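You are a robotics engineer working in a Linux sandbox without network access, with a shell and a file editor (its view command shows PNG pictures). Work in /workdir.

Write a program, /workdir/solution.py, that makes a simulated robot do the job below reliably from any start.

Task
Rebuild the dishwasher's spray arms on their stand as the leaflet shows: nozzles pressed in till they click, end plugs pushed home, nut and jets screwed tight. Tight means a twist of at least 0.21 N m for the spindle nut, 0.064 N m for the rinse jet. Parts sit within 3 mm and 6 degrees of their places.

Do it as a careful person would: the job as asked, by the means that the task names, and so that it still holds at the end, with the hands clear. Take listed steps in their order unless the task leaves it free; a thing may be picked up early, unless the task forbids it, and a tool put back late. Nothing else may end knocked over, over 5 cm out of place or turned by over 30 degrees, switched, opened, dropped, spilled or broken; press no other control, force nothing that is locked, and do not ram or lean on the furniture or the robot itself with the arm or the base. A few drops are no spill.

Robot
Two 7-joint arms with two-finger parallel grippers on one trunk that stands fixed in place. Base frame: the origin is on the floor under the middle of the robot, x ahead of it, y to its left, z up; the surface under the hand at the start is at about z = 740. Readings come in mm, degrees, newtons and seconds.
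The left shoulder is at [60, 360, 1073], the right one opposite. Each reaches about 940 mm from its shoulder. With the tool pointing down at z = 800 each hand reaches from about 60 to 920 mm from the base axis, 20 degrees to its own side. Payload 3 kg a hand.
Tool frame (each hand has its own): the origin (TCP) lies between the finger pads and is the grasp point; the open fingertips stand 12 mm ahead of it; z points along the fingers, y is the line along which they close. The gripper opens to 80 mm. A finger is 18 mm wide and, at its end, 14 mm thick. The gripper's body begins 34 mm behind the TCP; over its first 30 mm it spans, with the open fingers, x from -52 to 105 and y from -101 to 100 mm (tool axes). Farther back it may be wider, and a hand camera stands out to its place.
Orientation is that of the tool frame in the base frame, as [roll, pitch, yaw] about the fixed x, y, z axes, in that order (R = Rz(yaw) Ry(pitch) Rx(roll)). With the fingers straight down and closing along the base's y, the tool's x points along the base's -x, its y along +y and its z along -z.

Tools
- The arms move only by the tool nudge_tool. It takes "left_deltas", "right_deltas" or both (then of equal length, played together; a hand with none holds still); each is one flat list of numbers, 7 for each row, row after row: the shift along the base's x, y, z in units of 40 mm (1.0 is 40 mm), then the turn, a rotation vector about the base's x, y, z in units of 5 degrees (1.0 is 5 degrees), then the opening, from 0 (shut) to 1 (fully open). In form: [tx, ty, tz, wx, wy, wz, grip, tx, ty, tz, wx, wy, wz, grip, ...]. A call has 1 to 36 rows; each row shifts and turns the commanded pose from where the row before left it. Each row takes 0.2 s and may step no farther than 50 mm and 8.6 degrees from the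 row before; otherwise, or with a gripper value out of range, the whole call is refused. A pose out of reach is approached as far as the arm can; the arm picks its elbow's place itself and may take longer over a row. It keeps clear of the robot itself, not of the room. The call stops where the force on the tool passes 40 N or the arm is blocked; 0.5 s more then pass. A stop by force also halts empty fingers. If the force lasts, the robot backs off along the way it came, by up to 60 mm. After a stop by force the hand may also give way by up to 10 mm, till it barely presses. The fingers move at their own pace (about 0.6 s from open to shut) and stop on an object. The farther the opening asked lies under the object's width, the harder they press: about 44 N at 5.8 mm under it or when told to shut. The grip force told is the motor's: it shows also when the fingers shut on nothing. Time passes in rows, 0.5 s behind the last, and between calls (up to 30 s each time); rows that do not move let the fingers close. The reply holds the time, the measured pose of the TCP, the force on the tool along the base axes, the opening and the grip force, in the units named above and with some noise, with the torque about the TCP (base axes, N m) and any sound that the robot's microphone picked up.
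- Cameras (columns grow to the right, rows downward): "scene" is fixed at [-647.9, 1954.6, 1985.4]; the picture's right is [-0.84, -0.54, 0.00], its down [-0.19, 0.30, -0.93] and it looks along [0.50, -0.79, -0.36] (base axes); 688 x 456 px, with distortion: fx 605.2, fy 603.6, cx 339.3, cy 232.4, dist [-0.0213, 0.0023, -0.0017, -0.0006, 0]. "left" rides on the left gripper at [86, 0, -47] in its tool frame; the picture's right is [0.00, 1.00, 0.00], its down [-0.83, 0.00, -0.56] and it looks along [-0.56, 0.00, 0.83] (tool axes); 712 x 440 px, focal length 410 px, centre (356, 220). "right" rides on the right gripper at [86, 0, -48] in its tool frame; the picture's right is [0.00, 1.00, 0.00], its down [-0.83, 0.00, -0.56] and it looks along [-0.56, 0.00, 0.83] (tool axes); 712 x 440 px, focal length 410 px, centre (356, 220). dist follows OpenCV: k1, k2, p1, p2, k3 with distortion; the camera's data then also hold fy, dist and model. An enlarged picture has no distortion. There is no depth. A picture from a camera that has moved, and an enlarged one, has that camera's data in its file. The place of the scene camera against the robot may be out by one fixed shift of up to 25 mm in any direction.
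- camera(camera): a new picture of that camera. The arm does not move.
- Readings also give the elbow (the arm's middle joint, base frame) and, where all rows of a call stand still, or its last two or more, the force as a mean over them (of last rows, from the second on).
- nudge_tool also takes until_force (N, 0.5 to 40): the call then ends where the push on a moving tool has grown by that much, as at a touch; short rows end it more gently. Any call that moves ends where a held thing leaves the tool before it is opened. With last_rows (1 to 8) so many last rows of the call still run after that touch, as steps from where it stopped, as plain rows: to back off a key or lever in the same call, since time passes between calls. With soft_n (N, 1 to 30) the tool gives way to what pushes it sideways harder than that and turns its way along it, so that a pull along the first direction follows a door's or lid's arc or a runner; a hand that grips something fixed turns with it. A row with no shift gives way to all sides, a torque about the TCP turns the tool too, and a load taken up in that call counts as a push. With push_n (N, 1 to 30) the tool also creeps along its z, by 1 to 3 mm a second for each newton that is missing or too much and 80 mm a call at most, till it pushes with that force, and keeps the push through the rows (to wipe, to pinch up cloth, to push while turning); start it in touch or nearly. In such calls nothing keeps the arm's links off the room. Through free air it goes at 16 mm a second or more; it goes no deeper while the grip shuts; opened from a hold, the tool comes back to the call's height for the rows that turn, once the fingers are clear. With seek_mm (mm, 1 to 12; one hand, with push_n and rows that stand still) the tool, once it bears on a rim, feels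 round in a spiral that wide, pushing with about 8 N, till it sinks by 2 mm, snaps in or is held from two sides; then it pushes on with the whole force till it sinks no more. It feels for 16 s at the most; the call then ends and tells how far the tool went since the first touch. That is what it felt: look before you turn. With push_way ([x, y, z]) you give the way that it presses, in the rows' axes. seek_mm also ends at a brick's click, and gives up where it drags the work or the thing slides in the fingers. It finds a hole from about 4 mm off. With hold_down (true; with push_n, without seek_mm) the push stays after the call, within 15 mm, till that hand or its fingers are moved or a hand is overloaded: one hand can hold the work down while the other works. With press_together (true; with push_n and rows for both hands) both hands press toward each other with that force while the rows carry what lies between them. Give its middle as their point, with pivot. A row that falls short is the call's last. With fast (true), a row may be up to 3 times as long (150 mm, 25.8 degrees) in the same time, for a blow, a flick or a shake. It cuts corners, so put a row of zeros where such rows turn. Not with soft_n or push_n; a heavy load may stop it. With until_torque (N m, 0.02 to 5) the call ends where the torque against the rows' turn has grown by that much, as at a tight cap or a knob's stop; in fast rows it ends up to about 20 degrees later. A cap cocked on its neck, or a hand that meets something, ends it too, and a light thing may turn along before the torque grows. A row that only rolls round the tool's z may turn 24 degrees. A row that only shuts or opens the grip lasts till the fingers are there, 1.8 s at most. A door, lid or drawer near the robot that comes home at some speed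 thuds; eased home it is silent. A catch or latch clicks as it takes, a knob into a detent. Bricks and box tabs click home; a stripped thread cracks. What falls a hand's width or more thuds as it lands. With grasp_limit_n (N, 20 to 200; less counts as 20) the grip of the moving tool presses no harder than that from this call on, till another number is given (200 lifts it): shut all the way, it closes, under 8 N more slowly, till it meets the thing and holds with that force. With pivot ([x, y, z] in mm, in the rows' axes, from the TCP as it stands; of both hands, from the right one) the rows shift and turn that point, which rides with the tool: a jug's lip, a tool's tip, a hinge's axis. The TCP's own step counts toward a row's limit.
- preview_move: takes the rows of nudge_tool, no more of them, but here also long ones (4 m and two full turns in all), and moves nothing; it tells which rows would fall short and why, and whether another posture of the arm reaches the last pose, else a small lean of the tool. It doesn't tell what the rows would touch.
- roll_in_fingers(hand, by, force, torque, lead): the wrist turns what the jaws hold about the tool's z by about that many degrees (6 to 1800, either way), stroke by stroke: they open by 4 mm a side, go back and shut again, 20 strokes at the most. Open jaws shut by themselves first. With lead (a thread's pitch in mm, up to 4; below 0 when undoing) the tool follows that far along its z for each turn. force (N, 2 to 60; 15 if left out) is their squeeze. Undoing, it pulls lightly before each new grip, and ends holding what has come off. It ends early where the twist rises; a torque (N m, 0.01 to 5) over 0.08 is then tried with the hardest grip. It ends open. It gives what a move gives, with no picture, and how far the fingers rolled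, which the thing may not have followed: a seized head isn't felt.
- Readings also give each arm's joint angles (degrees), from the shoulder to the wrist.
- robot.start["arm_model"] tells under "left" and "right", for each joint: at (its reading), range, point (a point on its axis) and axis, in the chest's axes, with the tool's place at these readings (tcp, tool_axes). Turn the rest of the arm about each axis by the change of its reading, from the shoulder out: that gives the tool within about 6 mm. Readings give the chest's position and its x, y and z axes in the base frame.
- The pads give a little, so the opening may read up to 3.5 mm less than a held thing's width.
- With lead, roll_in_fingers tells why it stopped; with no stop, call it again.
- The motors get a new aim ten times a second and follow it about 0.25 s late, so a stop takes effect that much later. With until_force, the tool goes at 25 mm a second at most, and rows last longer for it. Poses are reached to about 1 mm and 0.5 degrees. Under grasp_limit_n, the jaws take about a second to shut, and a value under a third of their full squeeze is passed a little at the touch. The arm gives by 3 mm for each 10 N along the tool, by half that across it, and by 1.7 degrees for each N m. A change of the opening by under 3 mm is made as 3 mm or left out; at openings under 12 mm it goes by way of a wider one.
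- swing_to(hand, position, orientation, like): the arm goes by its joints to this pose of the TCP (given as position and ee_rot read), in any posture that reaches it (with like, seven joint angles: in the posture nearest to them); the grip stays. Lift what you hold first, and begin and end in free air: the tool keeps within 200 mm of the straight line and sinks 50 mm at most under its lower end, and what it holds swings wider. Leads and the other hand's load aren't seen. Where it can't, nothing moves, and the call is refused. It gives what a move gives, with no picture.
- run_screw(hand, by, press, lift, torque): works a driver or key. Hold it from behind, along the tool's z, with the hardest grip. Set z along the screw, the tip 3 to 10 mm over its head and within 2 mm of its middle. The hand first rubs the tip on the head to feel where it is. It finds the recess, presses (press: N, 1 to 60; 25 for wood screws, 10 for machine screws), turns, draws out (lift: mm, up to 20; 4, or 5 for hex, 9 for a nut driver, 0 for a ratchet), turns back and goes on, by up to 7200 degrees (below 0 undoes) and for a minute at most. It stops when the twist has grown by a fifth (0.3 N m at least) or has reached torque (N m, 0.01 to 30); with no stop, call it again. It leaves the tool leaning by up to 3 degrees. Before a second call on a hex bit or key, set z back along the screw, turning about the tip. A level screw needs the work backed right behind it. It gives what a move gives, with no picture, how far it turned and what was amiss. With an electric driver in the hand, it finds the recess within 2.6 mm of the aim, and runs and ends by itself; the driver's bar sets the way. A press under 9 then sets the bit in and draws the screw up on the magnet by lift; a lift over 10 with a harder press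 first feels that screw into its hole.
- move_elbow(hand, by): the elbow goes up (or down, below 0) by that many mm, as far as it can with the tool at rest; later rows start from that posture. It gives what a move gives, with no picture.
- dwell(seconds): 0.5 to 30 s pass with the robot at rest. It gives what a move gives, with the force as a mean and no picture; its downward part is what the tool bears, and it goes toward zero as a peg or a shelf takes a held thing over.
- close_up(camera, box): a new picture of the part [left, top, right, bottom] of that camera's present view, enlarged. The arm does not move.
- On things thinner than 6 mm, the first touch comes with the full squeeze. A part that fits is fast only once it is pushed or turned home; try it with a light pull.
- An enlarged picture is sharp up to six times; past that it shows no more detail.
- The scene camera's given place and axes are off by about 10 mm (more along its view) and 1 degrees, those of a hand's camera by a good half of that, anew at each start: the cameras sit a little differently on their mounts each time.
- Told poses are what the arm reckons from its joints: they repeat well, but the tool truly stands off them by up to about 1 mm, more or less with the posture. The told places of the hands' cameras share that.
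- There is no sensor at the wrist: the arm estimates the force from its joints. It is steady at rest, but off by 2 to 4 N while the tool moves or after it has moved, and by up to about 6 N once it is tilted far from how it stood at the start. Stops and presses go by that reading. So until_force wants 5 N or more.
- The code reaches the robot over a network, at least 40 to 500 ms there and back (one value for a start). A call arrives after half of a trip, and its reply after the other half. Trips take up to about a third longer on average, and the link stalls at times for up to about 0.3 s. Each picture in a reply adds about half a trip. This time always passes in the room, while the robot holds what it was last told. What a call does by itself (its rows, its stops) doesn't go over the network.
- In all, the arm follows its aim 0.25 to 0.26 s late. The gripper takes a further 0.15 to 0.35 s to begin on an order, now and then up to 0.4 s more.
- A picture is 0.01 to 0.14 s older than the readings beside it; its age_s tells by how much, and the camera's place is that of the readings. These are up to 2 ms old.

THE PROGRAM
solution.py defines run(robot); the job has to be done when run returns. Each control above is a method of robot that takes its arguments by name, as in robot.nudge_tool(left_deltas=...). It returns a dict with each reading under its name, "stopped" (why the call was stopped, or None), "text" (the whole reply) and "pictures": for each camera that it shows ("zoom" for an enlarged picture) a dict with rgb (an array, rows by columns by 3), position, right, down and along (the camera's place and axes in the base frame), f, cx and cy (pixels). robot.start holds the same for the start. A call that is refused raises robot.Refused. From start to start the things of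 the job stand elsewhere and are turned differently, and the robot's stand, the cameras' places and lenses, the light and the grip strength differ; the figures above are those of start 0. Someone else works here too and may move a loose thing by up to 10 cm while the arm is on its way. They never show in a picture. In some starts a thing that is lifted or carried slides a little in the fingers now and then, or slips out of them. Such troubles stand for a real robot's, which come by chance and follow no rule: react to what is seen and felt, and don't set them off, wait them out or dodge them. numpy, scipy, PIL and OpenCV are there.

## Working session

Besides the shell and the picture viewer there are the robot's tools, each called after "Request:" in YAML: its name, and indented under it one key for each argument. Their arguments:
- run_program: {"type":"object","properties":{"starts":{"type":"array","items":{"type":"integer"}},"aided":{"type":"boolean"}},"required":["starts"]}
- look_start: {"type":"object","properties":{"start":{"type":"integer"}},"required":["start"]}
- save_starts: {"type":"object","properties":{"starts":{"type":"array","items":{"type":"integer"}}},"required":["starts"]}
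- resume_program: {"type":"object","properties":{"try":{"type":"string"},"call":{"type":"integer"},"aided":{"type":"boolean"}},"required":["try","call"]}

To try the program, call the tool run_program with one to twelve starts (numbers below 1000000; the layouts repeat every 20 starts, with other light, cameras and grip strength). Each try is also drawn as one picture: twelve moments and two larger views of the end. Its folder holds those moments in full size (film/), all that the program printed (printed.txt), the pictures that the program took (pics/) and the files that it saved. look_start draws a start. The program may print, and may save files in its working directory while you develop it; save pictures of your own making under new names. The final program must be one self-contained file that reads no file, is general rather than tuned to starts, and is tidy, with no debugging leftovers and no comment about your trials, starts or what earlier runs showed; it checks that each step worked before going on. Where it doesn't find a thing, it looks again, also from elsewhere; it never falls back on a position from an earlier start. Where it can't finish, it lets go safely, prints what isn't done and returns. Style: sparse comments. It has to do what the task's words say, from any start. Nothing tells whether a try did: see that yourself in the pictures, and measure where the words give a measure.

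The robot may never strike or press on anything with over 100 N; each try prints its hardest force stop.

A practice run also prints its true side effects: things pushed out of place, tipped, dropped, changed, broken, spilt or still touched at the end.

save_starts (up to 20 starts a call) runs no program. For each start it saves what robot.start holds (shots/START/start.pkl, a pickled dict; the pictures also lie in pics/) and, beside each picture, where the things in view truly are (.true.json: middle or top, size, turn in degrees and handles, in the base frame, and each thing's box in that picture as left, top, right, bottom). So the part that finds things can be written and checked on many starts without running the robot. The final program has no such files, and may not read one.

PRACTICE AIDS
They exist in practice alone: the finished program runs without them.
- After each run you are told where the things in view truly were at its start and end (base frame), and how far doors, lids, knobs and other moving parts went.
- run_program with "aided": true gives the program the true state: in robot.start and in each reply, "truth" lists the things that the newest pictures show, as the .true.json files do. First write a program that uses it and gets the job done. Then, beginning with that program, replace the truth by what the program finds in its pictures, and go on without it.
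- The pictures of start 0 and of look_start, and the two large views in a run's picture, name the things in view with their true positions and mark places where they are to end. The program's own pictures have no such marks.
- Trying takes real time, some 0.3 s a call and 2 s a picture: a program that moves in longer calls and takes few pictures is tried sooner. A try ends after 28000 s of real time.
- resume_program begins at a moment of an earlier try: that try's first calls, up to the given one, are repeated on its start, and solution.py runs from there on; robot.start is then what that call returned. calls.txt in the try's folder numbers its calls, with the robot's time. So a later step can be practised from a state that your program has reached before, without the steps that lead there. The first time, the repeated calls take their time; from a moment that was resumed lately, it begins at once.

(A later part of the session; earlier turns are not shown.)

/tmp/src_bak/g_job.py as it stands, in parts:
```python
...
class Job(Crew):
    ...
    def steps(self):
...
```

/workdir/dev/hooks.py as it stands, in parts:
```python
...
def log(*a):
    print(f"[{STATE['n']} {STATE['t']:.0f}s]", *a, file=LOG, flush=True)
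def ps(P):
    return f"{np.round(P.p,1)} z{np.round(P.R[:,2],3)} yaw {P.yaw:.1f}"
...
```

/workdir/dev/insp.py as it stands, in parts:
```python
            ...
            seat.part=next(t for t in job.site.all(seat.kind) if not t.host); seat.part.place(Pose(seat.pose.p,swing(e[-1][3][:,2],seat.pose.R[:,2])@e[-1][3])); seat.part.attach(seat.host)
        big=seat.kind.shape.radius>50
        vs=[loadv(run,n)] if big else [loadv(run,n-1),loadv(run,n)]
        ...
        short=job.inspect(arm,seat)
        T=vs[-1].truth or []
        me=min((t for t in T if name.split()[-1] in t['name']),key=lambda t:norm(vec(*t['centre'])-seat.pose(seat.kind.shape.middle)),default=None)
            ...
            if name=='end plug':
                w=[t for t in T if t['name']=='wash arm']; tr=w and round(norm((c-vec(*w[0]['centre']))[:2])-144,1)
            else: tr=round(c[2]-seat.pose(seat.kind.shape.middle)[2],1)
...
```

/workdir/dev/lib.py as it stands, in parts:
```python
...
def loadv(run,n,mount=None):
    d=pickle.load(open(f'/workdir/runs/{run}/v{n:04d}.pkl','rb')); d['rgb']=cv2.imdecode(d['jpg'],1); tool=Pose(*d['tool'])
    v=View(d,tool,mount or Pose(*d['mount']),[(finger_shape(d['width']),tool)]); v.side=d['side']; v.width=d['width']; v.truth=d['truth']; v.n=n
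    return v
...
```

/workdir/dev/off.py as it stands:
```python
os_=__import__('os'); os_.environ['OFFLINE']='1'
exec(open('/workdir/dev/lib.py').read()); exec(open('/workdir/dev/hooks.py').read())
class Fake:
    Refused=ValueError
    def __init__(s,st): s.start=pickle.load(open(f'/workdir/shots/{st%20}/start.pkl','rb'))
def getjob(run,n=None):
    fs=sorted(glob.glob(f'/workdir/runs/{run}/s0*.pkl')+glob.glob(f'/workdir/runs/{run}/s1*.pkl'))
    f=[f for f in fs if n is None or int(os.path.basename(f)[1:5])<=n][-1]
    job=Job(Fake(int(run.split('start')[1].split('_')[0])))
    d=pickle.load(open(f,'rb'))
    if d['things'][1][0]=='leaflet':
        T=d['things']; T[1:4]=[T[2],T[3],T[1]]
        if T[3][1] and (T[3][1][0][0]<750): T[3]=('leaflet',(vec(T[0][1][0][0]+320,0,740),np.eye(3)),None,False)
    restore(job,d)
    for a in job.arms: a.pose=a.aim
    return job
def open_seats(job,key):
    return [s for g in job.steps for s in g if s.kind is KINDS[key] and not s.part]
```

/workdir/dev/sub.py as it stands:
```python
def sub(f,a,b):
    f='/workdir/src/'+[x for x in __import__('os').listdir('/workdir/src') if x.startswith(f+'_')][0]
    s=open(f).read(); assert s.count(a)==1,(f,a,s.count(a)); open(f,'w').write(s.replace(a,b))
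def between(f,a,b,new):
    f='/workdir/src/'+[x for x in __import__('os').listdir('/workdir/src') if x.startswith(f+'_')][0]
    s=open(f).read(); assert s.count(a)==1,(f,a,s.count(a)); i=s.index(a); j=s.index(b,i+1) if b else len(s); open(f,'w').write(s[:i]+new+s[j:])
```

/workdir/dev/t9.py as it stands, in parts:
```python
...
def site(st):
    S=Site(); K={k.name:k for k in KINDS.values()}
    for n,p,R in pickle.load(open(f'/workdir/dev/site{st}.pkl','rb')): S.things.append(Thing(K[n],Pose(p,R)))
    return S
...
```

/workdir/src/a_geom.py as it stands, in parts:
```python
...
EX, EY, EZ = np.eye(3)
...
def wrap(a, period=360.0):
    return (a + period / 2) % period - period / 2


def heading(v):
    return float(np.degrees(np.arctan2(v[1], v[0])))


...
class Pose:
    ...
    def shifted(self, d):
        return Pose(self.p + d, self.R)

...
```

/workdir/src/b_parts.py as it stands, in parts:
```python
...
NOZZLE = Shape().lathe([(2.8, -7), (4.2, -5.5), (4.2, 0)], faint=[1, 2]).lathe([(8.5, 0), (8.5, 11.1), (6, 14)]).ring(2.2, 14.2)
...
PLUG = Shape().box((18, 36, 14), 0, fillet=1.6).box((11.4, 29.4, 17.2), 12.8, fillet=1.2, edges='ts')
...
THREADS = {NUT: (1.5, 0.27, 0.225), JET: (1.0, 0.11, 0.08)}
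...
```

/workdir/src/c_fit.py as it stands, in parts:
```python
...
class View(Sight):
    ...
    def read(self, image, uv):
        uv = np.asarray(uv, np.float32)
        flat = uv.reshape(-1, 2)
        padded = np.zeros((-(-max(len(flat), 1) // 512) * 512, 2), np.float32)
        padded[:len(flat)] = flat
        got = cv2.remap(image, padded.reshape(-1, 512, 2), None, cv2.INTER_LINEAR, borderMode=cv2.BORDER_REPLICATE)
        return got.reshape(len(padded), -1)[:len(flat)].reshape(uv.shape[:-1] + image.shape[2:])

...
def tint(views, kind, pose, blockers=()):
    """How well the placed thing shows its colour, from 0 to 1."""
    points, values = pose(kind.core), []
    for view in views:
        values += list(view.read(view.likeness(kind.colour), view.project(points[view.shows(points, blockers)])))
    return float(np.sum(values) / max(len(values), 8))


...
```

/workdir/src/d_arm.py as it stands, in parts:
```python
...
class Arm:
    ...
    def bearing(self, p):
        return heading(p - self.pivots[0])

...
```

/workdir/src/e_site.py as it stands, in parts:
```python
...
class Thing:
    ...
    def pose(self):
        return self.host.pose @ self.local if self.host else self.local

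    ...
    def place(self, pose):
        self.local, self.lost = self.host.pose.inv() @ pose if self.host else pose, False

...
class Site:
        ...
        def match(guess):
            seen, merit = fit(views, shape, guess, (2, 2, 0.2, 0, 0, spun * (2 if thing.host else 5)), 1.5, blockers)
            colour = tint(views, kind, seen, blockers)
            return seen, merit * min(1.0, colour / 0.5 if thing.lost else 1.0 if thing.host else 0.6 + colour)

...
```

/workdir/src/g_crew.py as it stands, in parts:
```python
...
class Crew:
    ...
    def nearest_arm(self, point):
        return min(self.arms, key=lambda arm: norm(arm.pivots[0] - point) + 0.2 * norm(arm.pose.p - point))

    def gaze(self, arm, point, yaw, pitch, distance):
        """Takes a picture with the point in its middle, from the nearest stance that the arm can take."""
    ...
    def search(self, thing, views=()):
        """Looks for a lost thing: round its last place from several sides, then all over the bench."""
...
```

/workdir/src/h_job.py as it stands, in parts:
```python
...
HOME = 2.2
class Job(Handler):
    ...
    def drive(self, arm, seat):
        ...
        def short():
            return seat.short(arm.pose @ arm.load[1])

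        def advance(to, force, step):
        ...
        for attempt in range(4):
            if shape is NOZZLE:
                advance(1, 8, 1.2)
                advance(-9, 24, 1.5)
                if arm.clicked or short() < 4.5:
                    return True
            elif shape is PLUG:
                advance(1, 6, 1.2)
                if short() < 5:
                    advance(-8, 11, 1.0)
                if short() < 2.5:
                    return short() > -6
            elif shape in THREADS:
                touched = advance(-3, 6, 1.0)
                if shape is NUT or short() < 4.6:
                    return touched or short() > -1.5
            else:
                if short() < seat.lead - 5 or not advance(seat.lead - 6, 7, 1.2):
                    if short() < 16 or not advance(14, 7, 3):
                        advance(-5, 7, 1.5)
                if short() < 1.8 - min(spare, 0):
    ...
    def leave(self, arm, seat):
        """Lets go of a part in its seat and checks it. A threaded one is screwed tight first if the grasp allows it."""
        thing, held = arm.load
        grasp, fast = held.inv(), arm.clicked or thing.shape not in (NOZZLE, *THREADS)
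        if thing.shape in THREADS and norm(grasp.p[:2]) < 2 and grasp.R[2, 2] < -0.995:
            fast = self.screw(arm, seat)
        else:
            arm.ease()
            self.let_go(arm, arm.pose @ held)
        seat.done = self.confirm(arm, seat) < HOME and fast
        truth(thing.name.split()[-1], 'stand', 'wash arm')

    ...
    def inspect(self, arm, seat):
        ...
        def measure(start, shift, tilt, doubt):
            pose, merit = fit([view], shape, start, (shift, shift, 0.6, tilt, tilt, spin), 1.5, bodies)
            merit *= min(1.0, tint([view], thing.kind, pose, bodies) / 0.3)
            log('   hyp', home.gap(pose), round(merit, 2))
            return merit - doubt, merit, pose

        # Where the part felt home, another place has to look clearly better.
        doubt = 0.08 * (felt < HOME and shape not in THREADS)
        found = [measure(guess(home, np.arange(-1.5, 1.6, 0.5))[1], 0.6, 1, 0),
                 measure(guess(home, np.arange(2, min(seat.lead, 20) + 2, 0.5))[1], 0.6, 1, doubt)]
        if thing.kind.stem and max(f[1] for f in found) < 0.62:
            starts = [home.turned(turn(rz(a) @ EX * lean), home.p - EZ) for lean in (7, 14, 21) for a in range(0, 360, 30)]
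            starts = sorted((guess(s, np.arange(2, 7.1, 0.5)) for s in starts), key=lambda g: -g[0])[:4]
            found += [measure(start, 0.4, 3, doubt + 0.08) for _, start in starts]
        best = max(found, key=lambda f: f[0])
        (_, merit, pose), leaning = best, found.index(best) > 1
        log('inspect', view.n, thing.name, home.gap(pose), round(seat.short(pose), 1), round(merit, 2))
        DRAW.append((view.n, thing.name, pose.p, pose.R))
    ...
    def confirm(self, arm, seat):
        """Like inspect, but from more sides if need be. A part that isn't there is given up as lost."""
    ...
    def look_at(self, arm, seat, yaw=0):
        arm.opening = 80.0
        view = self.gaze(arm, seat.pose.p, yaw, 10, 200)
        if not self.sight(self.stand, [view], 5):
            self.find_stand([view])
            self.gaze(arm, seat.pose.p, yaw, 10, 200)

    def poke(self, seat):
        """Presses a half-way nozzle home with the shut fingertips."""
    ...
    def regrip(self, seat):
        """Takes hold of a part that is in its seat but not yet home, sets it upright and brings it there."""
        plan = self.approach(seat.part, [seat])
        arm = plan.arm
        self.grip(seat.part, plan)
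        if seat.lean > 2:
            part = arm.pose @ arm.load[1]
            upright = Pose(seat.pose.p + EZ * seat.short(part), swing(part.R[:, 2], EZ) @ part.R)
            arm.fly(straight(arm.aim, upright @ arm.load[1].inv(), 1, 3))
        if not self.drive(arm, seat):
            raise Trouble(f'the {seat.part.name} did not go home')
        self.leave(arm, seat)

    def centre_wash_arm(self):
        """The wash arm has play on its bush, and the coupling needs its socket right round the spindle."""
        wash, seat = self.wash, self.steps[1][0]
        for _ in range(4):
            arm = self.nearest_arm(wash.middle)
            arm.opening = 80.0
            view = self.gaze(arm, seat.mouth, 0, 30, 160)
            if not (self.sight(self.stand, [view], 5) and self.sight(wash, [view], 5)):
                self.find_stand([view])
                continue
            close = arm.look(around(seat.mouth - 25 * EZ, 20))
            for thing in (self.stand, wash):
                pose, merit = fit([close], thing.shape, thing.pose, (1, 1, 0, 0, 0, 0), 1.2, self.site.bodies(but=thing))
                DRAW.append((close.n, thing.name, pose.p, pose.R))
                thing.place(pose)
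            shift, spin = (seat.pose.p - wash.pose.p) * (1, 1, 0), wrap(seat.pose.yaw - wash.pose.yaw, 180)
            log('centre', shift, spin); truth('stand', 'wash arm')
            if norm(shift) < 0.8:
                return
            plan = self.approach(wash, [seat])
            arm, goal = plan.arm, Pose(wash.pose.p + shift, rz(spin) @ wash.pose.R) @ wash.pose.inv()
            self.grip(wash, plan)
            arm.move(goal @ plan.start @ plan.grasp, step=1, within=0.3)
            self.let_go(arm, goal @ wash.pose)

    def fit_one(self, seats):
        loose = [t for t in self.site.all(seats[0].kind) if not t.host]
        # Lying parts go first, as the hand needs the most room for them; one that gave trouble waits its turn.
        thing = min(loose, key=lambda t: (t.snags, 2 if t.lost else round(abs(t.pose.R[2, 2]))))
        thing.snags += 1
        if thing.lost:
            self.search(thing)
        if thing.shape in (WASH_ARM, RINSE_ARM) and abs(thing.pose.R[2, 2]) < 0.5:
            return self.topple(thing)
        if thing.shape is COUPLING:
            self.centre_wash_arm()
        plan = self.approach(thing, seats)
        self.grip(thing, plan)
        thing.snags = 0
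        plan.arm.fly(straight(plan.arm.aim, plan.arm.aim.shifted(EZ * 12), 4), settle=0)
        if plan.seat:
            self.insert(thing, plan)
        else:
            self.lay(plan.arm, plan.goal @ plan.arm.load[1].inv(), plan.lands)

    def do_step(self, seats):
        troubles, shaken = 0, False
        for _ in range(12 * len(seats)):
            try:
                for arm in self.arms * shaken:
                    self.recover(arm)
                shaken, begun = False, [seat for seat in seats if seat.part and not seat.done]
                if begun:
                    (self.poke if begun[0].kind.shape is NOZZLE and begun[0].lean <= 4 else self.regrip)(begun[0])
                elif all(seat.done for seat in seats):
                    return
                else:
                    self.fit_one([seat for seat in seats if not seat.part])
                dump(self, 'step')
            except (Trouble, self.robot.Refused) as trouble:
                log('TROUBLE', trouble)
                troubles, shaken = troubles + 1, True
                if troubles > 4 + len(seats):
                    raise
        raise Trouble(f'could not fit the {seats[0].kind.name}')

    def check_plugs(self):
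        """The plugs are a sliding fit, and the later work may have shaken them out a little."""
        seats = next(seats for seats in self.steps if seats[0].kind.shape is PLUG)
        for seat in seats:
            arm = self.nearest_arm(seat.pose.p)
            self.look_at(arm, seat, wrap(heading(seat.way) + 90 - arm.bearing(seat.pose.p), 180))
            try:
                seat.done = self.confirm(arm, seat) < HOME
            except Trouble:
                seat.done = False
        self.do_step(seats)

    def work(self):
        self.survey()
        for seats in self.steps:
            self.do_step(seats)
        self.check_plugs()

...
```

```bash
cd /workdir; python3 - <<'EOF'
import re
s=open('dev/insp.py').read()
s=s.replace("T=vs[-1].truth or []","T=(vs[-1].truth or [])+(vs[0].truth or [])").replace("t['name']=='wash arm'","'wash' in t['name']")
open('dev/insp.py','w').write(s)
EOF
python3 dev/insp.py plug 026_3:517,582 026_15:846,850 026_19:1169,1173 026_18:374,437; python3 - <<'EOF'
exec(open('/workdir/dev/off.py').read())
v=loadv('026_start19',1172); print([(t['name'],t['centre']) for t in v.truth])
EOF
```

```text
026_start3 517 end plug old 2.1 0.46 new 1.4 0.47 true 0.5 177 
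026_start3 582 end plug old 2.3 0.57 new 2.2 0.56 true -0.3 177 
026_start15 846 end plug old 1.6 0.59 new 1.6 0.59 true 1.5 176 
026_start15 850 end plug old 3.1 0.57 new 2.9 0.58 true 2.5 176 
026_start19 1169 end plug old 1.3 0.55 new 1.4 0.53 true 2.2 176   <<<
026_start19 1173 end plug old 5.0 0.53 new 4.8 0.54 true 5.0 175 
026_start18 374 end plug old 1.2 0.56 new -1.7 0.58 true 0.9 177 
026_start18 437 end plug old -0.4 0.3 new 0.8 0.4 true -0.0 177   <<<
[('spray arm stand', [488.0, -51.0, 793.0]), ('bearing bush', [488.0, -51.0, 779.0]), ('steel wash arm', [489.0, -50.0, 788.0]), ('square coupling', [489.0, -51.0, 807.0]), ('steel rinse arm', [489.0, -51.0, 820.0]), ('thrust ring', [489.0, -51.0, 832.0]), ('arm end plug', [632.0, -8.0, 782.0]), ('arm end plug', [349.0, -92.0, 782.0]), ('spindle nut', [488.0, -51.0, 844.0]), ('blue wash nozzle', [568.0, -27.0, 796.0]), ('blue wash nozzle', [535.0, -37.0, 795.0]), ('blue wash nozzle', [443.0, -64.0, 796.0]), ('blue wash nozzle', [410.0, -74.0, 795.0]), ('red wash nozzle', [378.0, -83.0, 795.0]), ('red wash nozzle', [600.0, -17.0, 795.0]), ('rinse jet', [463.0, 37.0, 829.0])]
```

View /tmp/m.png

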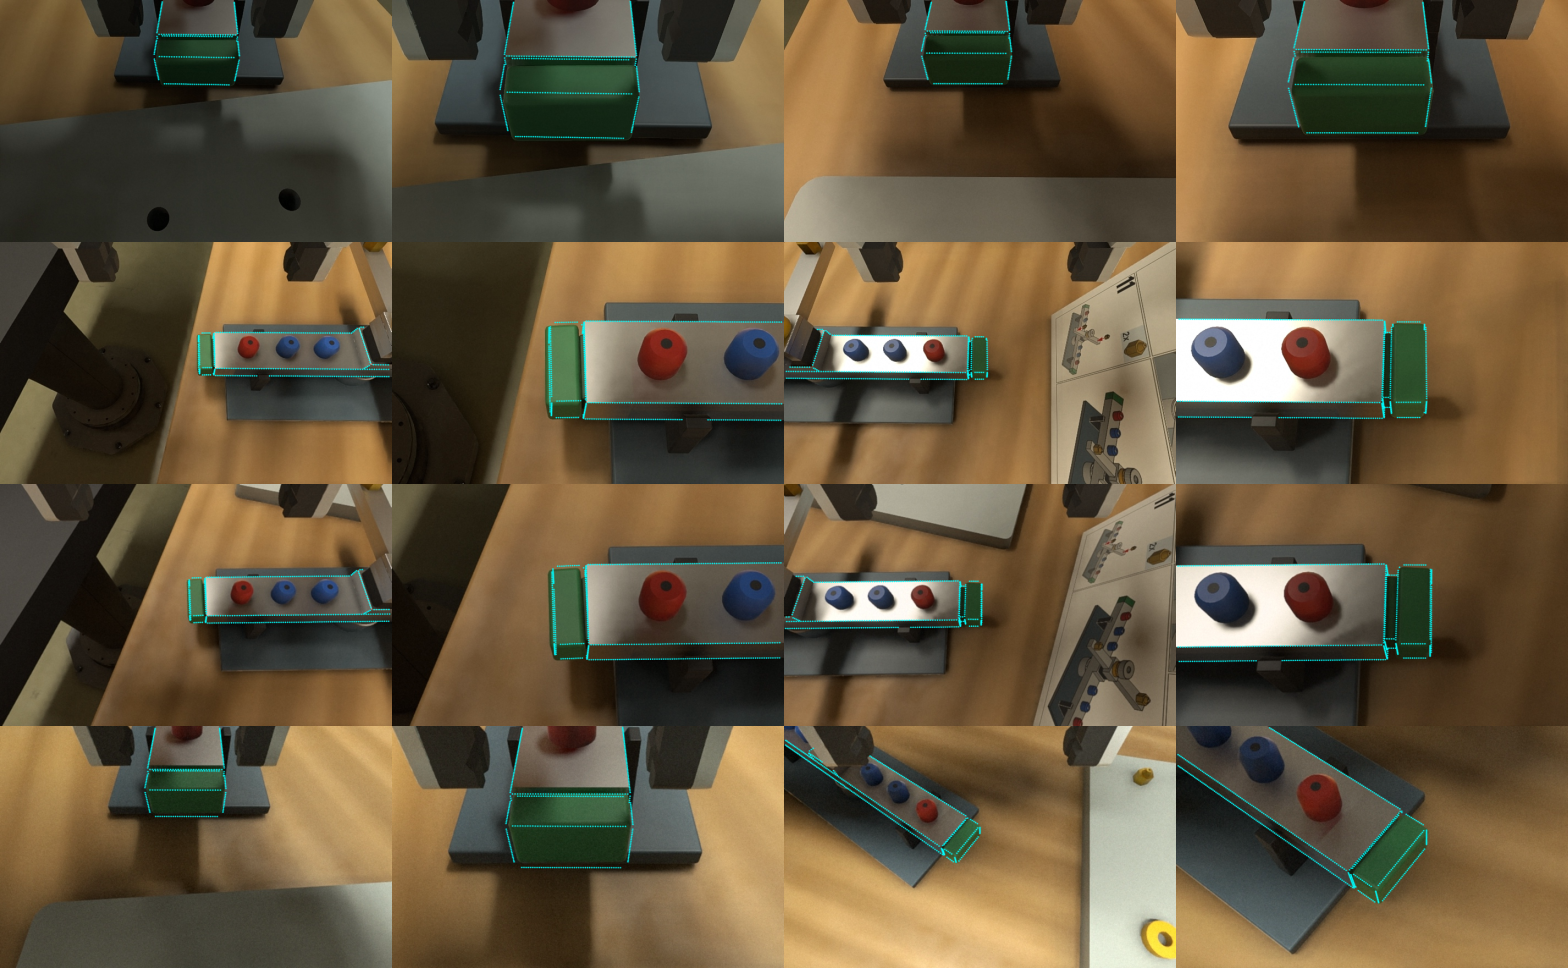

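```bash
cd /workdir; cat > dev/creep.py <<'EOF'
import sys,glob,pickle,re,numpy as np
for run in sys.argv[1:]:
    T={}
    for l in open(f'/workdir/runs/{run}/log.txt',errors='ignore'):
        m=re.match(r'\[(\d+) (\d+)s\]',l)
        if m: T[int(m[1])]=int(m[2])
    hist={1:[], -1:[]}; ax=None
    for f in sorted(glob.glob(f'/workdir/runs/{run}/v*.pkl')):
        n=int(f[-8:-4]); tr=pickle.load(open(f,'rb'))['truth'] or []
        w=[t for t in tr if 'wash arm' in t['name']]
        if not w or w[0]['centre'][2]<785: continue
        c=np.array(w[0]['centre'])
        for t in tr:
            if 'plug' in t['name']:
                d=np.array(t['centre'])-c
                if abs(np.hypot(*d[:2])-144)<8 and abs(d[2]+5.5)<2:
                    if ax is None: ax=d
                    hist[int(np.sign(d@ax))].append((T.get(n,T.get(n-1,0)),round(np.hypot(*d[:2])-144,1),t['tilt']))
    print(run)
    for h in hist.values():
        out=[];last=-999
        for e in h:
            if e[0]-last>90: out.append(f'{e[0]}s:{e[1]}/{e[2]}'); last=e[0]
        print('   ',' '.join(out))
EOF
python3 dev/creep.py 026_start{19,15,14,3,9,11,12,17,18}; ls runs | tr '\n' ' '
```

```text
026_start19
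    1316s:0.5/177 1415s:0.5/177 1510s:1.5/176 1601s:1.2/176 1723s:2.5/176 1816s:2.5/176 1920s:3.4/176 2015s:3.4/176 2111s:3.4/176 2206s:3.4/176 2340s:3.4/175 2445s:4.1/176 2547s:3.8/175 2689s:4.1/175
    1959s:0.2/177 2058s:1.2/177 2160s:1.2/177 2256s:1.2/177 2406s:0.2/177 2547s:1.2/177 2689s:2.2/176
026_start15
    1136s:0.7/177 1247s:0.7/177 1349s:1.5/177 1441s:1.7/177 1536s:1.7/177 1681s:1.7/177 1811s:1.5/176 1936s:1.5/176 2057s:1.5/176
    1247s:0.7/177 1349s:1.5/176 1441s:1.5/176 1536s:2.5/176 1681s:2.5/176 1811s:2.7/176 1936s:2.5/176 2057s:4.7/175
026_start14
    926s:0.6/177 1021s:0.6/177 1125s:0.4/177 1220s:0.4/177 1371s:0.4/177 1506s:1.3/177 1628s:1.3/177
    1016s:0.4/177 1111s:1.1/177 1209s:1.1/177 1303s:1.1/177 1410s:0.2/177 1506s:0.2/177 1628s:1.1/177
026_start3
    765s:0.5/179 905s:0.5/177 1011s:1.8/177 1103s:2.0/176 1198s:2.0/176
    987s:0.7/180 1084s:2.0/177 1175s:2.0/177 1267s:2.0/177
026_start9
    814s:0.9/177 909s:1.8/177 1003s:0.5/177 1102s:0.5/177 1208s:0.9/177 1299s:0.9/177 1403s:0.9/177 1494s:1.4/177 1585s:2.3/176 1692s:1.8/176 1791s:1.8/176 1896s:1.8/176 2003s:2.3/176 2094s:2.3/176 2192s:2.7/176 2297s:2.7/176 2396s:3.2/176 2506s:3.2/176 2614s:3.2/176 2706s:3.2/176 2816s:3.2/176 2930s:2.7/176 3036s:3.2/176 3144s:4.1/176 3252s:4.5/176 3360s:4.5/176
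    901s:-0.4/177 996s:0.9/177 1091s:0.9/177 1184s:0.9/177 1278s:1.4/177 1376s:1.4/177 1494s:0.9/177 1585s:0.9/176 1692s:1.4/176 1791s:1.4/176 1896s:1.4/176 2003s:1.4/176 2094s:2.3/176 2192s:1.4/176 2297s:2.8/176 2396s:2.8/176 2506s:2.8/176 2614s:2.3/176 2706s:3.2/176 2816s:3.2/176 2930s:3.2/176 3036s:3.6/176 3144s:3.6/176 3252s:3.6/176 3360s:3.6/176
026_start11
    919s:1.0/177 1014s:1.0/177 1113s:1.0/177 1206s:1.0/176 1298s:2.4/176 1391s:2.4/176
    1052s:0.6/3 1154s:1.9/4 1255s:1.5/4 1353s:1.5/4
026_start12
    896s:-0.2/177 995s:1.4/176 1088s:2.0/176 1181s:2.0/176 1276s:2.0/176 1376s:2.0/176 1472s:2.0/176 1571s:2.0/176 1664s:2.0/176 1761s:2.0/176 1856s:2.0/176
    995s:0.8/177 1088s:1.4/176 1181s:1.4/176 1276s:1.4/176 1376s:1.4/176 1472s:1.4/176 1571s:1.4/176 1664s:1.4/176 1761s:1.4/176 1856s:1.4/176
026_start17
    1326s:1.6/176 1429s:1.6/176
    
026_start18
    624s:0.9/177 716s:1.2/177 847s:1.2/177
    712s:-0.0/177 804s:-0.0/177
002_start0 003_start0 004_start0 005_start0 005_start1 005_start2 005_start3 005_start4 005_start6 006_start0 006_start10 006_start13 006_start14 006_start16 006_start2 006_start3 006_start5 006_start7 006_start8 007_start0 007_start14 007_start3 007_start7 008_start14 009_start14 010_start14 011_start14 012_start14 013_start14 013_start3 014_start14 014_start3 015_start14 016_start14 017_start14 018_start14 019_start14 020_start14 021_start14 022_start14 023_start14 024_start14 025_start0 025_start1 025_start10 025_start2 025_start3 025_start4 025_start5 025_start6 025_start7 025_start8 026_start11 026_start12 026_start13 026_start14 026_start15 026_start16 026_start17 026_start18 026_start19 026_start3 026_start8 026_start9 
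```

```bash
cd /workdir; cat > /tmp/e2.py <<'EOF'
exec(open('/workdir/dev/sub.py').read())
sub('h', '''                if short() < 5:
                    advance(-8, 11, 1.0)
                if short() < 2.5:
                    return short() > -6
''', '''                touched = short() < 5 and advance(-10, 11, 1.0)
                if short() < 2.5:
                    return touched or short() > -8.5
''')
sub('h', "        if seat.lean > 2:\n", "        if seat.kind.stem and seat.lean > 2:\n")
sub('h', "        seat.done = self.confirm(arm, seat) < HOME and fast\n",
         "        seat.done = self.confirm(arm, seat) < (3.5 if thing.shape is PLUG else HOME) and fast\n")
sub('h', "        view = self.gaze(arm, seat.pose.p, yaw, 10, 200)\n", "        view = self.gaze(arm, seat.pose.p, yaw, 5, 200)\n")
sub('h', "            self.gaze(arm, seat.pose.p, yaw, 10, 200)\n", "            self.gaze(arm, seat.pose.p, yaw, 5, 200)\n")
sub('h', "    def centre_wash_arm(self):\n", '''    def bring_home(self, seat):
        """Finishes a part that is in its seat. One that only slides in is first measured from the side."""
        shape = seat.kind.shape
        if shape is NOZZLE and seat.lean <= 4:
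            return self.poke(seat)
        if shape not in (NOZZLE, *THREADS):
            arm = self.nearest_arm(seat.pose.p)
            self.look_at(arm, seat, wrap(heading(seat.pose.R[:, 1]) - arm.bearing(seat.pose.p), 180))
            seat.done = self.confirm(arm, seat) < (0.8 if shape is PLUG else HOME)
        if not seat.done:
            self.regrip(seat)

    def centre_wash_arm(self):
''')
sub('h', "                    (self.poke if begun[0].kind.shape is NOZZLE and begun[0].lean <= 4 else self.regrip)(begun[0])\n",
         "                    self.bring_home(begun[0])\n")
between('h', "    def check_plugs(self):", "    def work(self):", '''    def check_plugs(self):
        """The plugs are a sliding fit, and may have worked their way out a little during the later steps."""
        seats = next(seats for seats in self.steps if seats[0].kind.shape is PLUG)
        for seat in seats:
            seat.done = False
        self.do_step(seats)

''')
sub('h', '''        thing.snags += 1
        if thing.lost:
            self.search(thing)
''', '''        thing.snags += 1
        if thing.lost or thing.snags > 2:
            thing.lost = True
            self.search(thing)
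''')
EOF
python3 /tmp/e2.py; time python3 dev/insp.py "bush|arm|coupling|ring|nut|jet|nozzle" 026_{3,8,9,11,12,13,14,15,16,17,18,19} > /tmp/insp.txt; grep -c . /tmp/insp.txt; grep "<<<" /tmp/insp.txt; grep "bush" /tmp/insp.txt
```

```text
0Traceback (most recent call last):
  File "/workdir/dev/insp.py", line 47, in <module>
    print(run,n,name,'old',m[3],m[4],'new',LAST[4],LAST[5],'true',tr,me and me['tilt'],'  <<<' if short is None or (tr is not None and tr!=[] and (short<HOME)!=(tr<2)) else '',flush=True)
                                                                                                                                       ^^^^^^
ValueError: The truth value of an empty array is ambiguous. Use `array.size > 0` to check that an array is not empty.

real	0m1.039s
user	0m1.102s
sys	0m0.118s
```

```bash
cd /workdir; sed -i "s/tr is not None and tr!=\[\] and/isinstance(tr,float) and/" dev/insp.py; time python3 dev/insp.py "bush|arm|coupling|ring|nut|jet|nozzle" 026_{3,8,9,11,12,13,14,15,16,17,18,19} > /tmp/insp.txt; grep -c . /tmp/insp.txt; grep "<<<" /tmp/insp.txt; grep "bush" /tmp/insp.txt
```

```text
233
026_start9 659 spindle nut old 1.8 0.24 new -1.5 0.22 true -95.8 180   <<<
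026_start9 663 spindle nut old -1.5 0.24 new 2.0 0.24 true -95.8 180   <<<
026_start9 667 spindle nut old -1.5 0.21 new 1.9 0.23 true -95.7 180   <<<
026_start9 671 spindle nut old -1.5 0.31 new 1.9 0.3 true -95.8 180   <<<
026_start9 707 spindle nut old 0.8 0.57 new 8.5 0.54 true 0.1 180   <<<
026_start9 710 spindle nut old -0.4 0.57 new 8.1 0.47 true 0.2 180   <<<
026_start9 713 spindle nut old -0.3 0.56 new 7.6 0.43 true 0.1 180   <<<
026_start9 716 spindle nut old -0.1 0.59 new 8.1 0.45 true 0.1 180   <<<
026_start9 719 spindle nut old -0.0 0.61 new 7.9 0.48 true 0.2 180   <<<
026_start9 722 spindle nut old -0.1 0.58 new 8.5 0.5 true 0.2 180   <<<
026_start9 725 spindle nut old 0.6 0.5 new 8.5 0.46 true 0.2 180   <<<
026_start9 748 spindle nut old -0.8 0.61 new 5.5 0.49 true 0.3 180   <<<
026_start9 751 spindle nut old -0.1 0.58 new 8.0 0.47 true 0.2 180   <<<
026_start9 754 spindle nut old -0.2 0.61 new 7.9 0.5 true 0.1 180   <<<
026_start9 760 spindle nut old 0.0 0.57 new 8.4 0.45 true 0.2 180   <<<
026_start9 763 spindle nut old -0.5 0.61 new 7.5 0.47 true 0.2 180   <<<
026_start9 766 spindle nut old 0.6 0.57 new 7.9 0.49 true 0.3 180   <<<
026_start9 769 spindle nut old -0.1 0.5 new 0.2 0.4 true 0.3 180   <<<
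026_start9 788 spindle nut old -0.0 0.63 new 7.9 0.5 true 0.3 180   <<<
026_start9 791 spindle nut old -0.6 0.61 new 7.0 0.53 true 0.3 180   <<<
026_start9 794 spindle nut old -0.3 0.61 new 7.9 0.52 true 0.4 180   <<<
026_start9 797 spindle nut old -0.4 0.61 new 7.6 0.49 true 0.4 180   <<<
026_start9 800 spindle nut old -0.5 0.56 new 7.1 0.49 true 0.4 180   <<<
026_start9 803 spindle nut old 0.1 0.62 new 7.9 0.48 true 0.3 180   <<<
026_start9 809 spindle nut old -0.4 0.5 new -2.1 0.4 true 0.3 180   <<<
026_start9 827 spindle nut old 0.2 0.6 new 8.5 0.55 true 0.2 180   <<<
026_start9 830 spindle nut old -0.4 0.59 new 7.4 0.5 true 0.2 180   <<<
026_start9 833 spindle nut old -0.5 0.64 new 7.5 0.52 true 0.2 180   <<<
026_start9 836 spindle nut old -0.4 0.61 new 7.1 0.5 true 0.2 180   <<<
026_start9 839 spindle nut old -0.1 0.61 new 7.6 0.5 true 0.3 180   <<<
026_start9 842 spindle nut old -0.9 0.59 new 7.3 0.53 true 0.3 180   <<<
026_start9 845 spindle nut old 0.3 0.57 new 8.0 0.51 true 0.2 180   <<<
026_start9 871 spindle nut old -0.2 0.63 new 7.5 0.5 true 0.1 180   <<<
026_start9 874 spindle nut old -0.1 0.65 new 8.0 0.52 true 0.1 180   <<<
026_start9 877 spindle nut old -0.1 0.63 new 7.8 0.5 true 0.1 180   <<<
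026_start9 886 spindle nut old -0.5 0.52 new 7.0 0.41 true 0.2 180   <<<
026_start9 889 spindle nut old 0.7 0.55 new 8.0 0.47 true 0.2 180   <<<
026_start9 915 spindle nut old -0.2 0.62 new 8.5 0.54 true 0.2 180   <<<
026_start9 918 spindle nut old -0.7 0.6 new 7.0 0.55 true 0.3 180   <<<
026_start9 921 spindle nut old 0.0 0.59 new 7.9 0.51 true 0.2 180   <<<
026_start9 927 spindle nut old -0.2 0.56 new 7.8 0.46 true 0.2 180   <<<
026_start9 930 spindle nut old -0.1 0.48 new 7.5 0.36 true 0.2 180   <<<
026_start9 944 spindle nut old 0.5 0.58 new 8.0 0.52 true 0.2 180   <<<
026_start9 950 spindle nut old -0.4 0.6 new 7.7 0.47 true 0.2 180   <<<
026_start9 962 spindle nut old -0.4 0.57 new 7.6 0.42 true 0.2 180   <<<
026_start9 965 spindle nut old -0.8 0.5 new 8.3 0.3 true 0.3 180   <<<
026_start9 981 spindle nut old -0.3 0.61 new 7.4 0.49 true 0.2 180   <<<
026_start9 984 spindle nut old 0.8 0.6 new 7.8 0.46 true 0.2 180   <<<
026_start9 987 spindle nut old -0.3 0.62 new 7.4 0.53 true 0.1 180   <<<
026_start9 990 spindle nut old 0.9 0.58 new 0.8 0.42 true 0.1 180   <<<
026_start9 993 spindle nut old 0.6 0.56 new 7.9 0.43 true 0.1 180   <<<
026_start9 996 spindle nut old 0.6 0.55 new 7.6 0.44 true 0.1 180   <<<
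026_start9 999 spindle nut old -0.3 0.54 new 8.1 0.43 true 0.2 180   <<<
026_start9 1002 spindle nut old 0.0 0.44 new -0.1 0.3 true 0.2 180   <<<
026_start9 1022 spindle nut old 8.4 0.37 new 7.6 0.54 true 0.2 180   <<<
026_start9 1025 spindle nut old -0.2 0.47 new 0.4 0.37 true 0.2 180   <<<
026_start9 1045 spindle nut old 0.3 0.6 new 8.1 0.46 true 0.2 180   <<<
026_start9 1048 spindle nut old -0.5 0.62 new 7.1 0.51 true 0.2 180   <<<
026_start9 1051 spindle nut old -0.3 0.63 new 7.4 0.51 true 0.2 180   <<<
026_start9 1057 spindle nut old -0.2 0.59 new 7.4 0.51 true 0.2 180   <<<
026_start9 1060 spindle nut old -0.5 0.55 new 7.4 0.45 true 0.2 180   <<<
026_start9 1063 spindle nut old 0.7 0.56 new 7.9 0.39 true 0.3 180   <<<
026_start9 1089 spindle nut old 0.2 0.62 new 8.0 0.56 true 0.1 180   <<<
026_start9 1092 spindle nut old -0.6 0.63 new 7.3 0.53 true 0.1 180   <<<
026_start9 1095 spindle nut old -0.6 0.63 new 7.4 0.5 true 0.1 180   <<<
026_start9 1098 spindle nut old -0.0 0.59 new 8.4 0.49 true 0.2 180   <<<
026_start9 1101 spindle nut old -0.1 0.58 new 7.5 0.49 true 0.2 180   <<<
026_start9 1104 spindle nut old 0.4 0.55 new 8.0 0.44 true 0.3 180   <<<
026_start9 1107 spindle nut old -0.8 0.53 new 6.9 0.48 true 0.3 180   <<<
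026_start9 1110 spindle nut old -0.5 0.48 new -0.5 0.36 true 0.3 180   <<<
026_start11 781 spindle nut old 10.5 0.12 new -1.1 0.16 true -88.7 90   <<<
026_start11 785 spindle nut old -1.5 0.24 new 0.1 0.25 true -88.8 90   <<<
026_start11 789 spindle nut old -1.5 0.23 new -1.0 0.22 true -88.7 90   <<<
026_start11 793 spindle nut old -0.5 0.18 new 1.5 0.17 true -88.7 90   <<<
026_start15 766 spindle nut old 4.2 0.62 new 4.5 0.39 true 4.2 0   <<<
026_start19 1086 spindle nut old 0.1 0.57 new 11.6 0.77 true 0.2 0   <<<
026_start3 74 bearing bush old 0.8 0.74 new 0.6 0.74 true 0.5 0 
026_start8 81 bearing bush old 1.9 0.75 new 1.4 0.76 true 1.0 0 
026_start9 77 bearing bush old -0.5 0.79 new -0.5 0.77 true -0.1 0 
026_start11 76 bearing bush old 0.6 0.67 new 0.6 0.67 true 0.0 0 
026_start12 74 bearing bush old -0.8 0.68 new -0.8 0.69 true 0.1 0 
026_start13 76 bearing bush old 2.4 0.57 new 0.7 0.64 true -0.1 0 
026_start14 77 bearing bush old -0.0 0.76 new -0.0 0.75 true -0.1 0 
026_start15 76 bearing bush old -0.4 0.7 new -0.4 0.7 true 0.3 0 
026_start16 73 bearing bush old 0.3 0.66 new 0.2 0.66 true 0.2 0 
026_start17 76 bearing bush old 2.9 0.59 new 0.8 0.69 true -0.3 0 
026_start17 107 bearing bush old 2.4 0.56 new 0.6 0.65 true -0.1 0 
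026_start17 167 bearing bush old 0.6 0.64 new 0.6 0.64 true -0.0 0 
026_start18 78 bearing bush old -0.8 0.69 new -0.8 0.69 true 0.9 0 
026_start19 79 bearing bush old -0.5 0.71 new -0.5 0.71 true 0.4 0 
real	1m42.974s
user	1m42.121s
sys	0m0.934s
```

```bash
cd /workdir; grep "nut" /tmp/insp.txt | grep -v "start9 \|start11 "; V=1 python3 dev/insp.py nut 026_19:1086,1083,1080 026_15:766,763,769 026_14:739
```

```text
026_start14 738 spindle nut old 4.6 0.6 new 4.7 0.6 true 4.1 0 
026_start14 741 spindle nut old 1.8 0.57 new 1.1 0.61 true 1.2 0 
026_start14 744 spindle nut old -0.2 0.6 new -0.4 0.72 true 0.2 0 
026_start14 747 spindle nut old 0.1 0.53 new 0.0 0.62 true 0.2 0 
026_start15 766 spindle nut old 4.2 0.62 new 4.5 0.39 true 4.2 0   <<<
026_start15 769 spindle nut old 0.9 0.55 new 0.2 0.61 true 0.2 0 
026_start15 772 spindle nut old -0.3 0.61 new -0.4 0.73 true 0.3 0 
026_start15 775 spindle nut old -0.1 0.55 new -0.3 0.68 true 0.3 0 
026_start19 1080 spindle nut old 4.9 0.57 new 5.0 0.67 true 5.2 0 
026_start19 1083 spindle nut old 2.0 0.6 new 1.2 0.68 true 1.2 0 
026_start19 1086 spindle nut old 0.1 0.57 new 11.6 0.77 true 0.2 0   <<<
026_start19 1089 spindle nut old -0.1 0.58 new -0.1 0.65 true 0.3 0 
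       sight 1079 stand [ 0.23 -0.46 -0.03  0.    0.    0.02] 0.69
          hyp [-0.06  0.07 -1.18 -0.24 -0.02 -0.  ] 0.35
          hyp [-0.01 -0.01  4.96  0.28  0.1   0.  ] 0.67
       inspect 1080 spindle nut [-0.01 -0.01  4.96  0.28  0.1   0.  ] 5.0 0.67
026_start19 1080 spindle nut old 4.9 0.57 new 5.0 0.67 true 5.2 0 
       sight 1082 stand [ 0.02 -0.07 -0.02  0.    0.   -0.  ] 0.7
          hyp [ 0.16 -0.14  1.23 -0.23 -0.33 -0.  ] 0.68
          hyp [-0.3   0.32  1.64  0.03  0.23  0.  ] 0.66
       inspect 1083 spindle nut [ 0.16 -0.14  1.23 -0.23 -0.33 -0.  ] 1.2 0.68
026_start19 1083 spindle nut old 2.0 0.6 new 1.2 0.68 true 1.2 0 
       sight 1085 stand [ 0.18 -0.08 -0.01  0.    0.   -0.29] 0.73
          hyp [-0.21 -0.04 -0.2   0.34 -0.03  0.  ] 0.7
          hyp [ 0.09 -0.24 11.63  0.29  0.07 -0.  ] 0.77
       inspect 1086 spindle nut [ 0.09 -0.24 11.63  0.29  0.07 -0.  ] 11.6 0.77
026_start19 1086 spindle nut old 0.1 0.57 new 11.6 0.77 true 0.2 0   <<<
       sight 765 stand [-0.31  0.1  -0.01 -0.   -0.    0.16] 0.72
          hyp [ 0.19 -0.02 -1.8  -0.25  0.01 -0.  ] 0.35
          hyp [-0.26  0.12  4.5  -0.28 -0.31  0.  ] 0.39
       inspect 766 spindle nut [-0.26  0.12  4.5  -0.28 -0.31  0.  ] 4.5 0.39
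026_start15 766 spindle nut old 4.2 0.62 new 4.5 0.39 true 4.2 0   <<<
       sight 768 stand [-0.04  0.12 -0.06 -0.   -0.   -0.02] 0.69
          hyp [-0.61 -0.23  0.2   0.1   0.1   0.  ] 0.61
          hyp [-0.27 -0.13 12.61  0.02 -0.21  0.  ] 0.34
       inspect 769 spindle nut [-0.61 -0.23  0.2   0.1   0.1   0.  ] 0.2 0.61
026_start15 769 spindle nut old 0.9 0.55 new 0.2 0.61 true 0.2 0 
```

View /tmp/m.png

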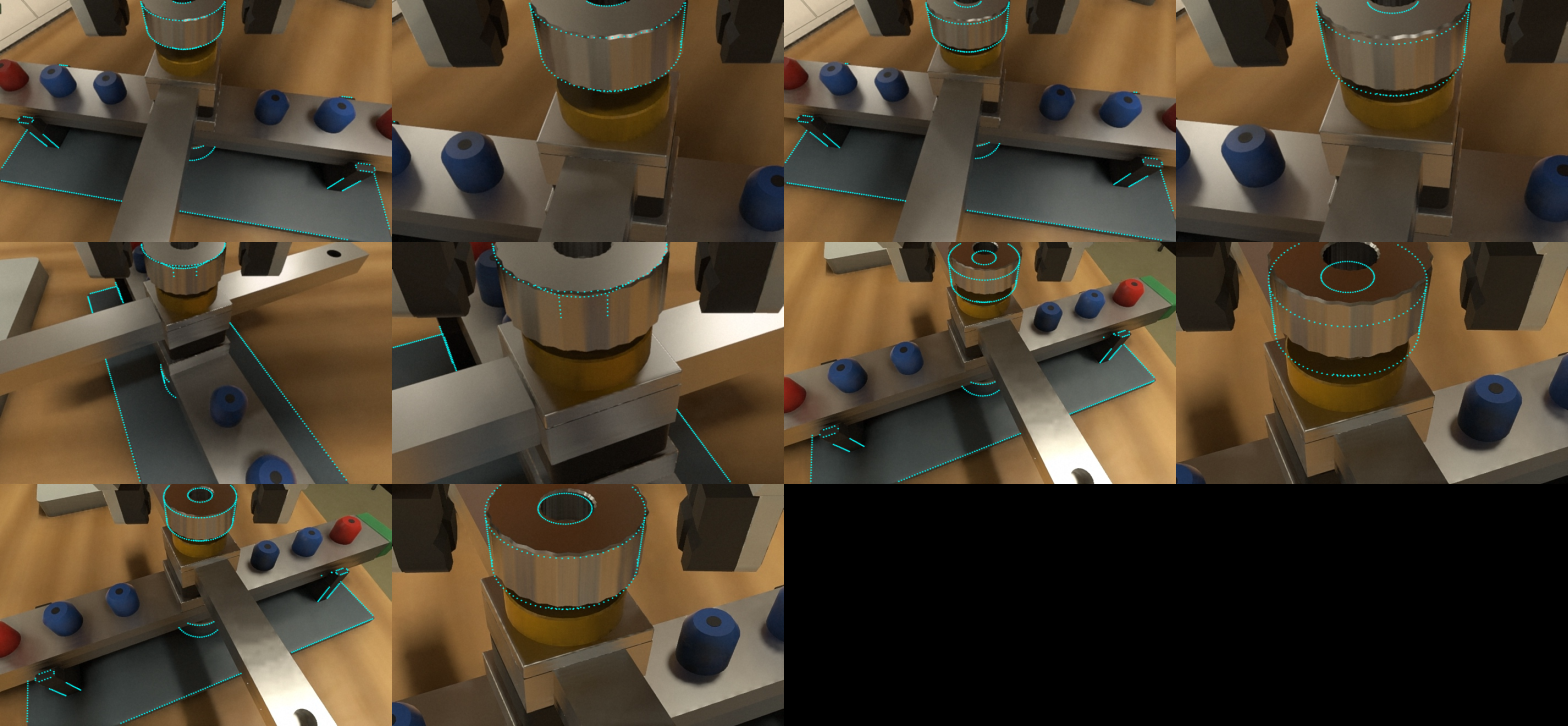

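```bash
cd /workdir; cat > /tmp/e3.py <<'EOF'
exec(open('/workdir/dev/sub.py').read())
sub('h', "            merit *= min(1.0, tint([view], thing.kind, pose, bodies) / 0.3)\n", "            merit *= min(1.0, 0.7 + tint([view], thing.kind, pose, bodies))\n")
sub('h', "np.arange(2, min(seat.lead, 20) + 2, 0.5)", "np.arange(2, min(seat.lead, max(felt, 0) + 6) + 2, 0.5)")
EOF
python3 /tmp/e3.py; python3 - <<'EOF'
s=open('/workdir/dev/insp.py').read()
s=s.replace("        big=seat","        if name=='spindle nut': seat.part.place(seat.pose.shifted(EZ*max(0,float(m[3])+1)))\n        big=seat")
open('/workdir/dev/insp.py','w').write(s)
EOF
time python3 dev/insp.py "." 026_{3,8,11,12,13,14,15,16,17,18,19} 025_{0,1,2,3,4,5,6,7,8,10} > /tmp/insp.txt; grep -c . /tmp/insp.txt; grep "<<<" /tmp/insp.txt | head -50
```

```text
235
026_start11 781 spindle nut old 10.5 0.12 new -1.5 0.17 true -88.7 90   <<<
026_start11 785 spindle nut old -1.5 0.24 new 0.1 0.26 true -88.8 90   <<<
026_start11 789 spindle nut old -1.5 0.23 new -1.4 0.22 true -88.7 90   <<<
026_start11 793 spindle nut old -0.5 0.18 new 2.0 0.17 true -88.7 90   <<<
026_start17 616 end plug old 2.5 0.37 new 1.3 0.4 true 1.6 176   <<<
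026_start18 437 end plug old -0.4 0.3 new 0.8 0.4 true -0.0 177   <<<
026_start19 1169 end plug old 1.3 0.55 new 1.4 0.53 true 2.2 176   <<<
025_start3 152 blue nozzle old 2.0 0.73 new 2.0 0.73 true 2.4 0   <<<
025_start3 157 blue nozzle old 1.8 0.68 new 1.6 0.67 true 2.5 0   <<<
025_start4 219 blue nozzle old 8.6 0.32 new 8.6 0.33 true 4.5 92   <<<
025_start4 223 blue nozzle old 8.5 0.23 new 3.6 0.29 true 4.5 92   <<<
025_start4 227 blue nozzle old 8.6 0.28 new 6.9 0.36 true 4.4 92   <<<
025_start6 285 red nozzle old 2.1 0.77 new 1.7 0.78 true 3.6 1   <<<
025_start6 328 red nozzle old 0.4 0.7 new 0.4 0.68 true 2.0 3   <<<
real	1m59.840s
user	1m59.262s
sys	0m0.889s
```

```bash
cd /workdir; cat dev/dry.py; cat > /tmp/d1.py <<'EOF'
exec(open('/workdir/dev/off.py').read())
job=getjob('026_start16',100)
for t in job.site.things: print(t.name,t.lost,t.pose and ps(t.pose))
tr=json.load(open(glob.glob('/workdir/shots/16/pics/*scene*.true.json')[0]))
for t in (tr if isinstance(tr,list) else tr['things']):
    if 'nozzle' in t['name']: print(t)
EOF
python3 /tmp/d1.py
```

```text
exec(open('/workdir/dev/off.py').read())
for run in sys.argv[1:]:
    n=int(os.path.basename(glob.glob(f'/workdir/runs/{run}/s0*survey.pkl')[0])[1:5]); job=getjob(run,n); out=[]; t0=time.time()
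    for seats in job.steps:
        for _ in range(14):
            free=[s for s in seats if not s.part]
            if not free: break
            loose=[t for t in job.site.all(seats[0].kind) if not t.host]
            thing=max(loose,key=lambda t:-2 if t.lost else -round(abs(t.pose.R[2,2])))
            if thing.lost: out.append('LOST'); plan=None
            else:
                try: plan=job.planner.plan(thing,free)
                except Trouble: plan=None; out.append('NONE')
            if plan is None or plan.seat:
                seat=plan.seat if plan else free[0]; thing.place(plan.goal if plan else seat.pose); thing.attach(seat.host); seat.part=thing
            else: thing.place(plan.lands)
            if plan:
                pit=[round(float(yaw_and_pitch((p@plan.grasp).R)[1])) for p in (plan.start,plan.goal)]
                low=(plan.grasp(finger_points(17))[:,2].min()) if thing.shape is NOZZLE and plan.seat else 9
                out.append(f"{thing.name.split()[0 if thing.shape is not PLUG else 1][:4]}:{plan.arm.side[0]}{plan.cost:.0f}"+('' if plan.seat else f'R({plan.lands.p[0]:.0f},{plan.lands.p[1]:.0f})')+(f'{pit}' if max(map(abs,pit))>20 else '')+('s' if low<0.5 else ''))
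    print(run,round(time.time()-t0),'s',' '.join(out),flush=True)
stand False [446.1 -13.6 739.7] z[-0. -0.  1.] yaw 15.2
board False [ 457.5 -339.5  740. ] z[0. 0. 1.] yaw 1.7
board False [474.9 337.7 740.1] z[0. 0. 1.] yaw 174.9
leaflet False [768.8 -29.3 740.2] z[0. 0. 1.] yaw 0.9
blue nozzle False [365.5 352.3 760. ] z[0. 0. 1.] yaw 0.0
blue nozzle False [377.1 182.8 748.5] z[0.75 0.67 0.  ] yaw 41.7
blue nozzle False [489.1 214.1 748.5] z[-0.61 -0.79  0.  ] yaw -127.5
blue nozzle True None
red nozzle False [360.4 292.5 760. ] z[0. 0. 1.] yaw 0.0
red nozzle False [475.2 342.6 760. ] z[0. 0. 1.] yaw 0.0
end plug False [598.6 287.1 760. ] z[0. 0. 1.] yaw 83.6
end plug False [530.8 293.2 760. ] z[0. 0. 1.] yaw 85.0
thrust ring False [ 406.2 -286.   759.8] z[0. 0. 1.] yaw 0.0
rinse jet False [ 578.1 -341.5  760. ] z[0. 0. 1.] yaw 32.4
rinse jet False [ 576.2 -281.5  760. ] z[0. 0. 1.] yaw 29.9
wash arm False [481.2 412.7 760.1] z[0. 0. 1.] yaw 174.9
rinse arm False [ 460.2 -417.5  759.9] z[0. 0. 1.] yaw 1.6
square coupling False [ 347.8 -354.5  760. ] z[0. 0. 1.] yaw 1.9
bearing bush False [446.1 -13.6 769.7] z[-0. -0.  1.] yaw -14.9
spindle nut False [ 498.4 -342.6  759.7] z[0. 0. 1.] yaw 0.0
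{'name': 'blue wash nozzle', 'centre': [366.0, 353.0, 763.0], 'size': [17.0, 17.0, 21.0], 'yaw': -95.0, 'tilt': 0, 'foot_top_z': [753.0, 774.0], 'box': [188, 258, 196, 266]}
{'name': 'blue wash nozzle', 'centre': [286.0, 284.0, 748.0], 'size': [17.0, 17.0, 21.0], 'yaw': 135.0, 'tilt': 90, 'foot_top_z': [740.0, 757.0], 'box': [210, 295, 220, 304]}
{'name': 'blue wash nozzle', 'centre': [380.0, 186.0, 748.0], 'size': [17.0, 17.0, 21.0], 'yaw': 41.0, 'tilt': 90, 'foot_top_z': [740.0, 757.0], 'box': [262, 260, 271, 269]}
{'name': 'blue wash nozzle', 'centre': [488.0, 211.0, 748.0], 'size': [17.0, 17.0, 21.0], 'yaw': -127.0, 'tilt': 90, 'foot_top_z': [740.0, 757.0], 'box': [261, 224, 269, 232]}
{'name': 'red wash nozzle', 'centre': [361.0, 293.0, 763.0], 'size': [17.0, 17.0, 21.0], 'yaw': -95.0, 'tilt': 0, 'foot_top_z': [753.0, 774.0], 'box': [213, 262, 221, 271]}
{'name': 'red wash nozzle', 'centre': [475.0, 343.0, 763.0], 'size': [17.0, 17.0, 21.0], 'yaw': -95.0, 'tilt': 0, 'foot_top_z': [753.0, 774.0], 'box': [205, 221, 213, 229]}
```

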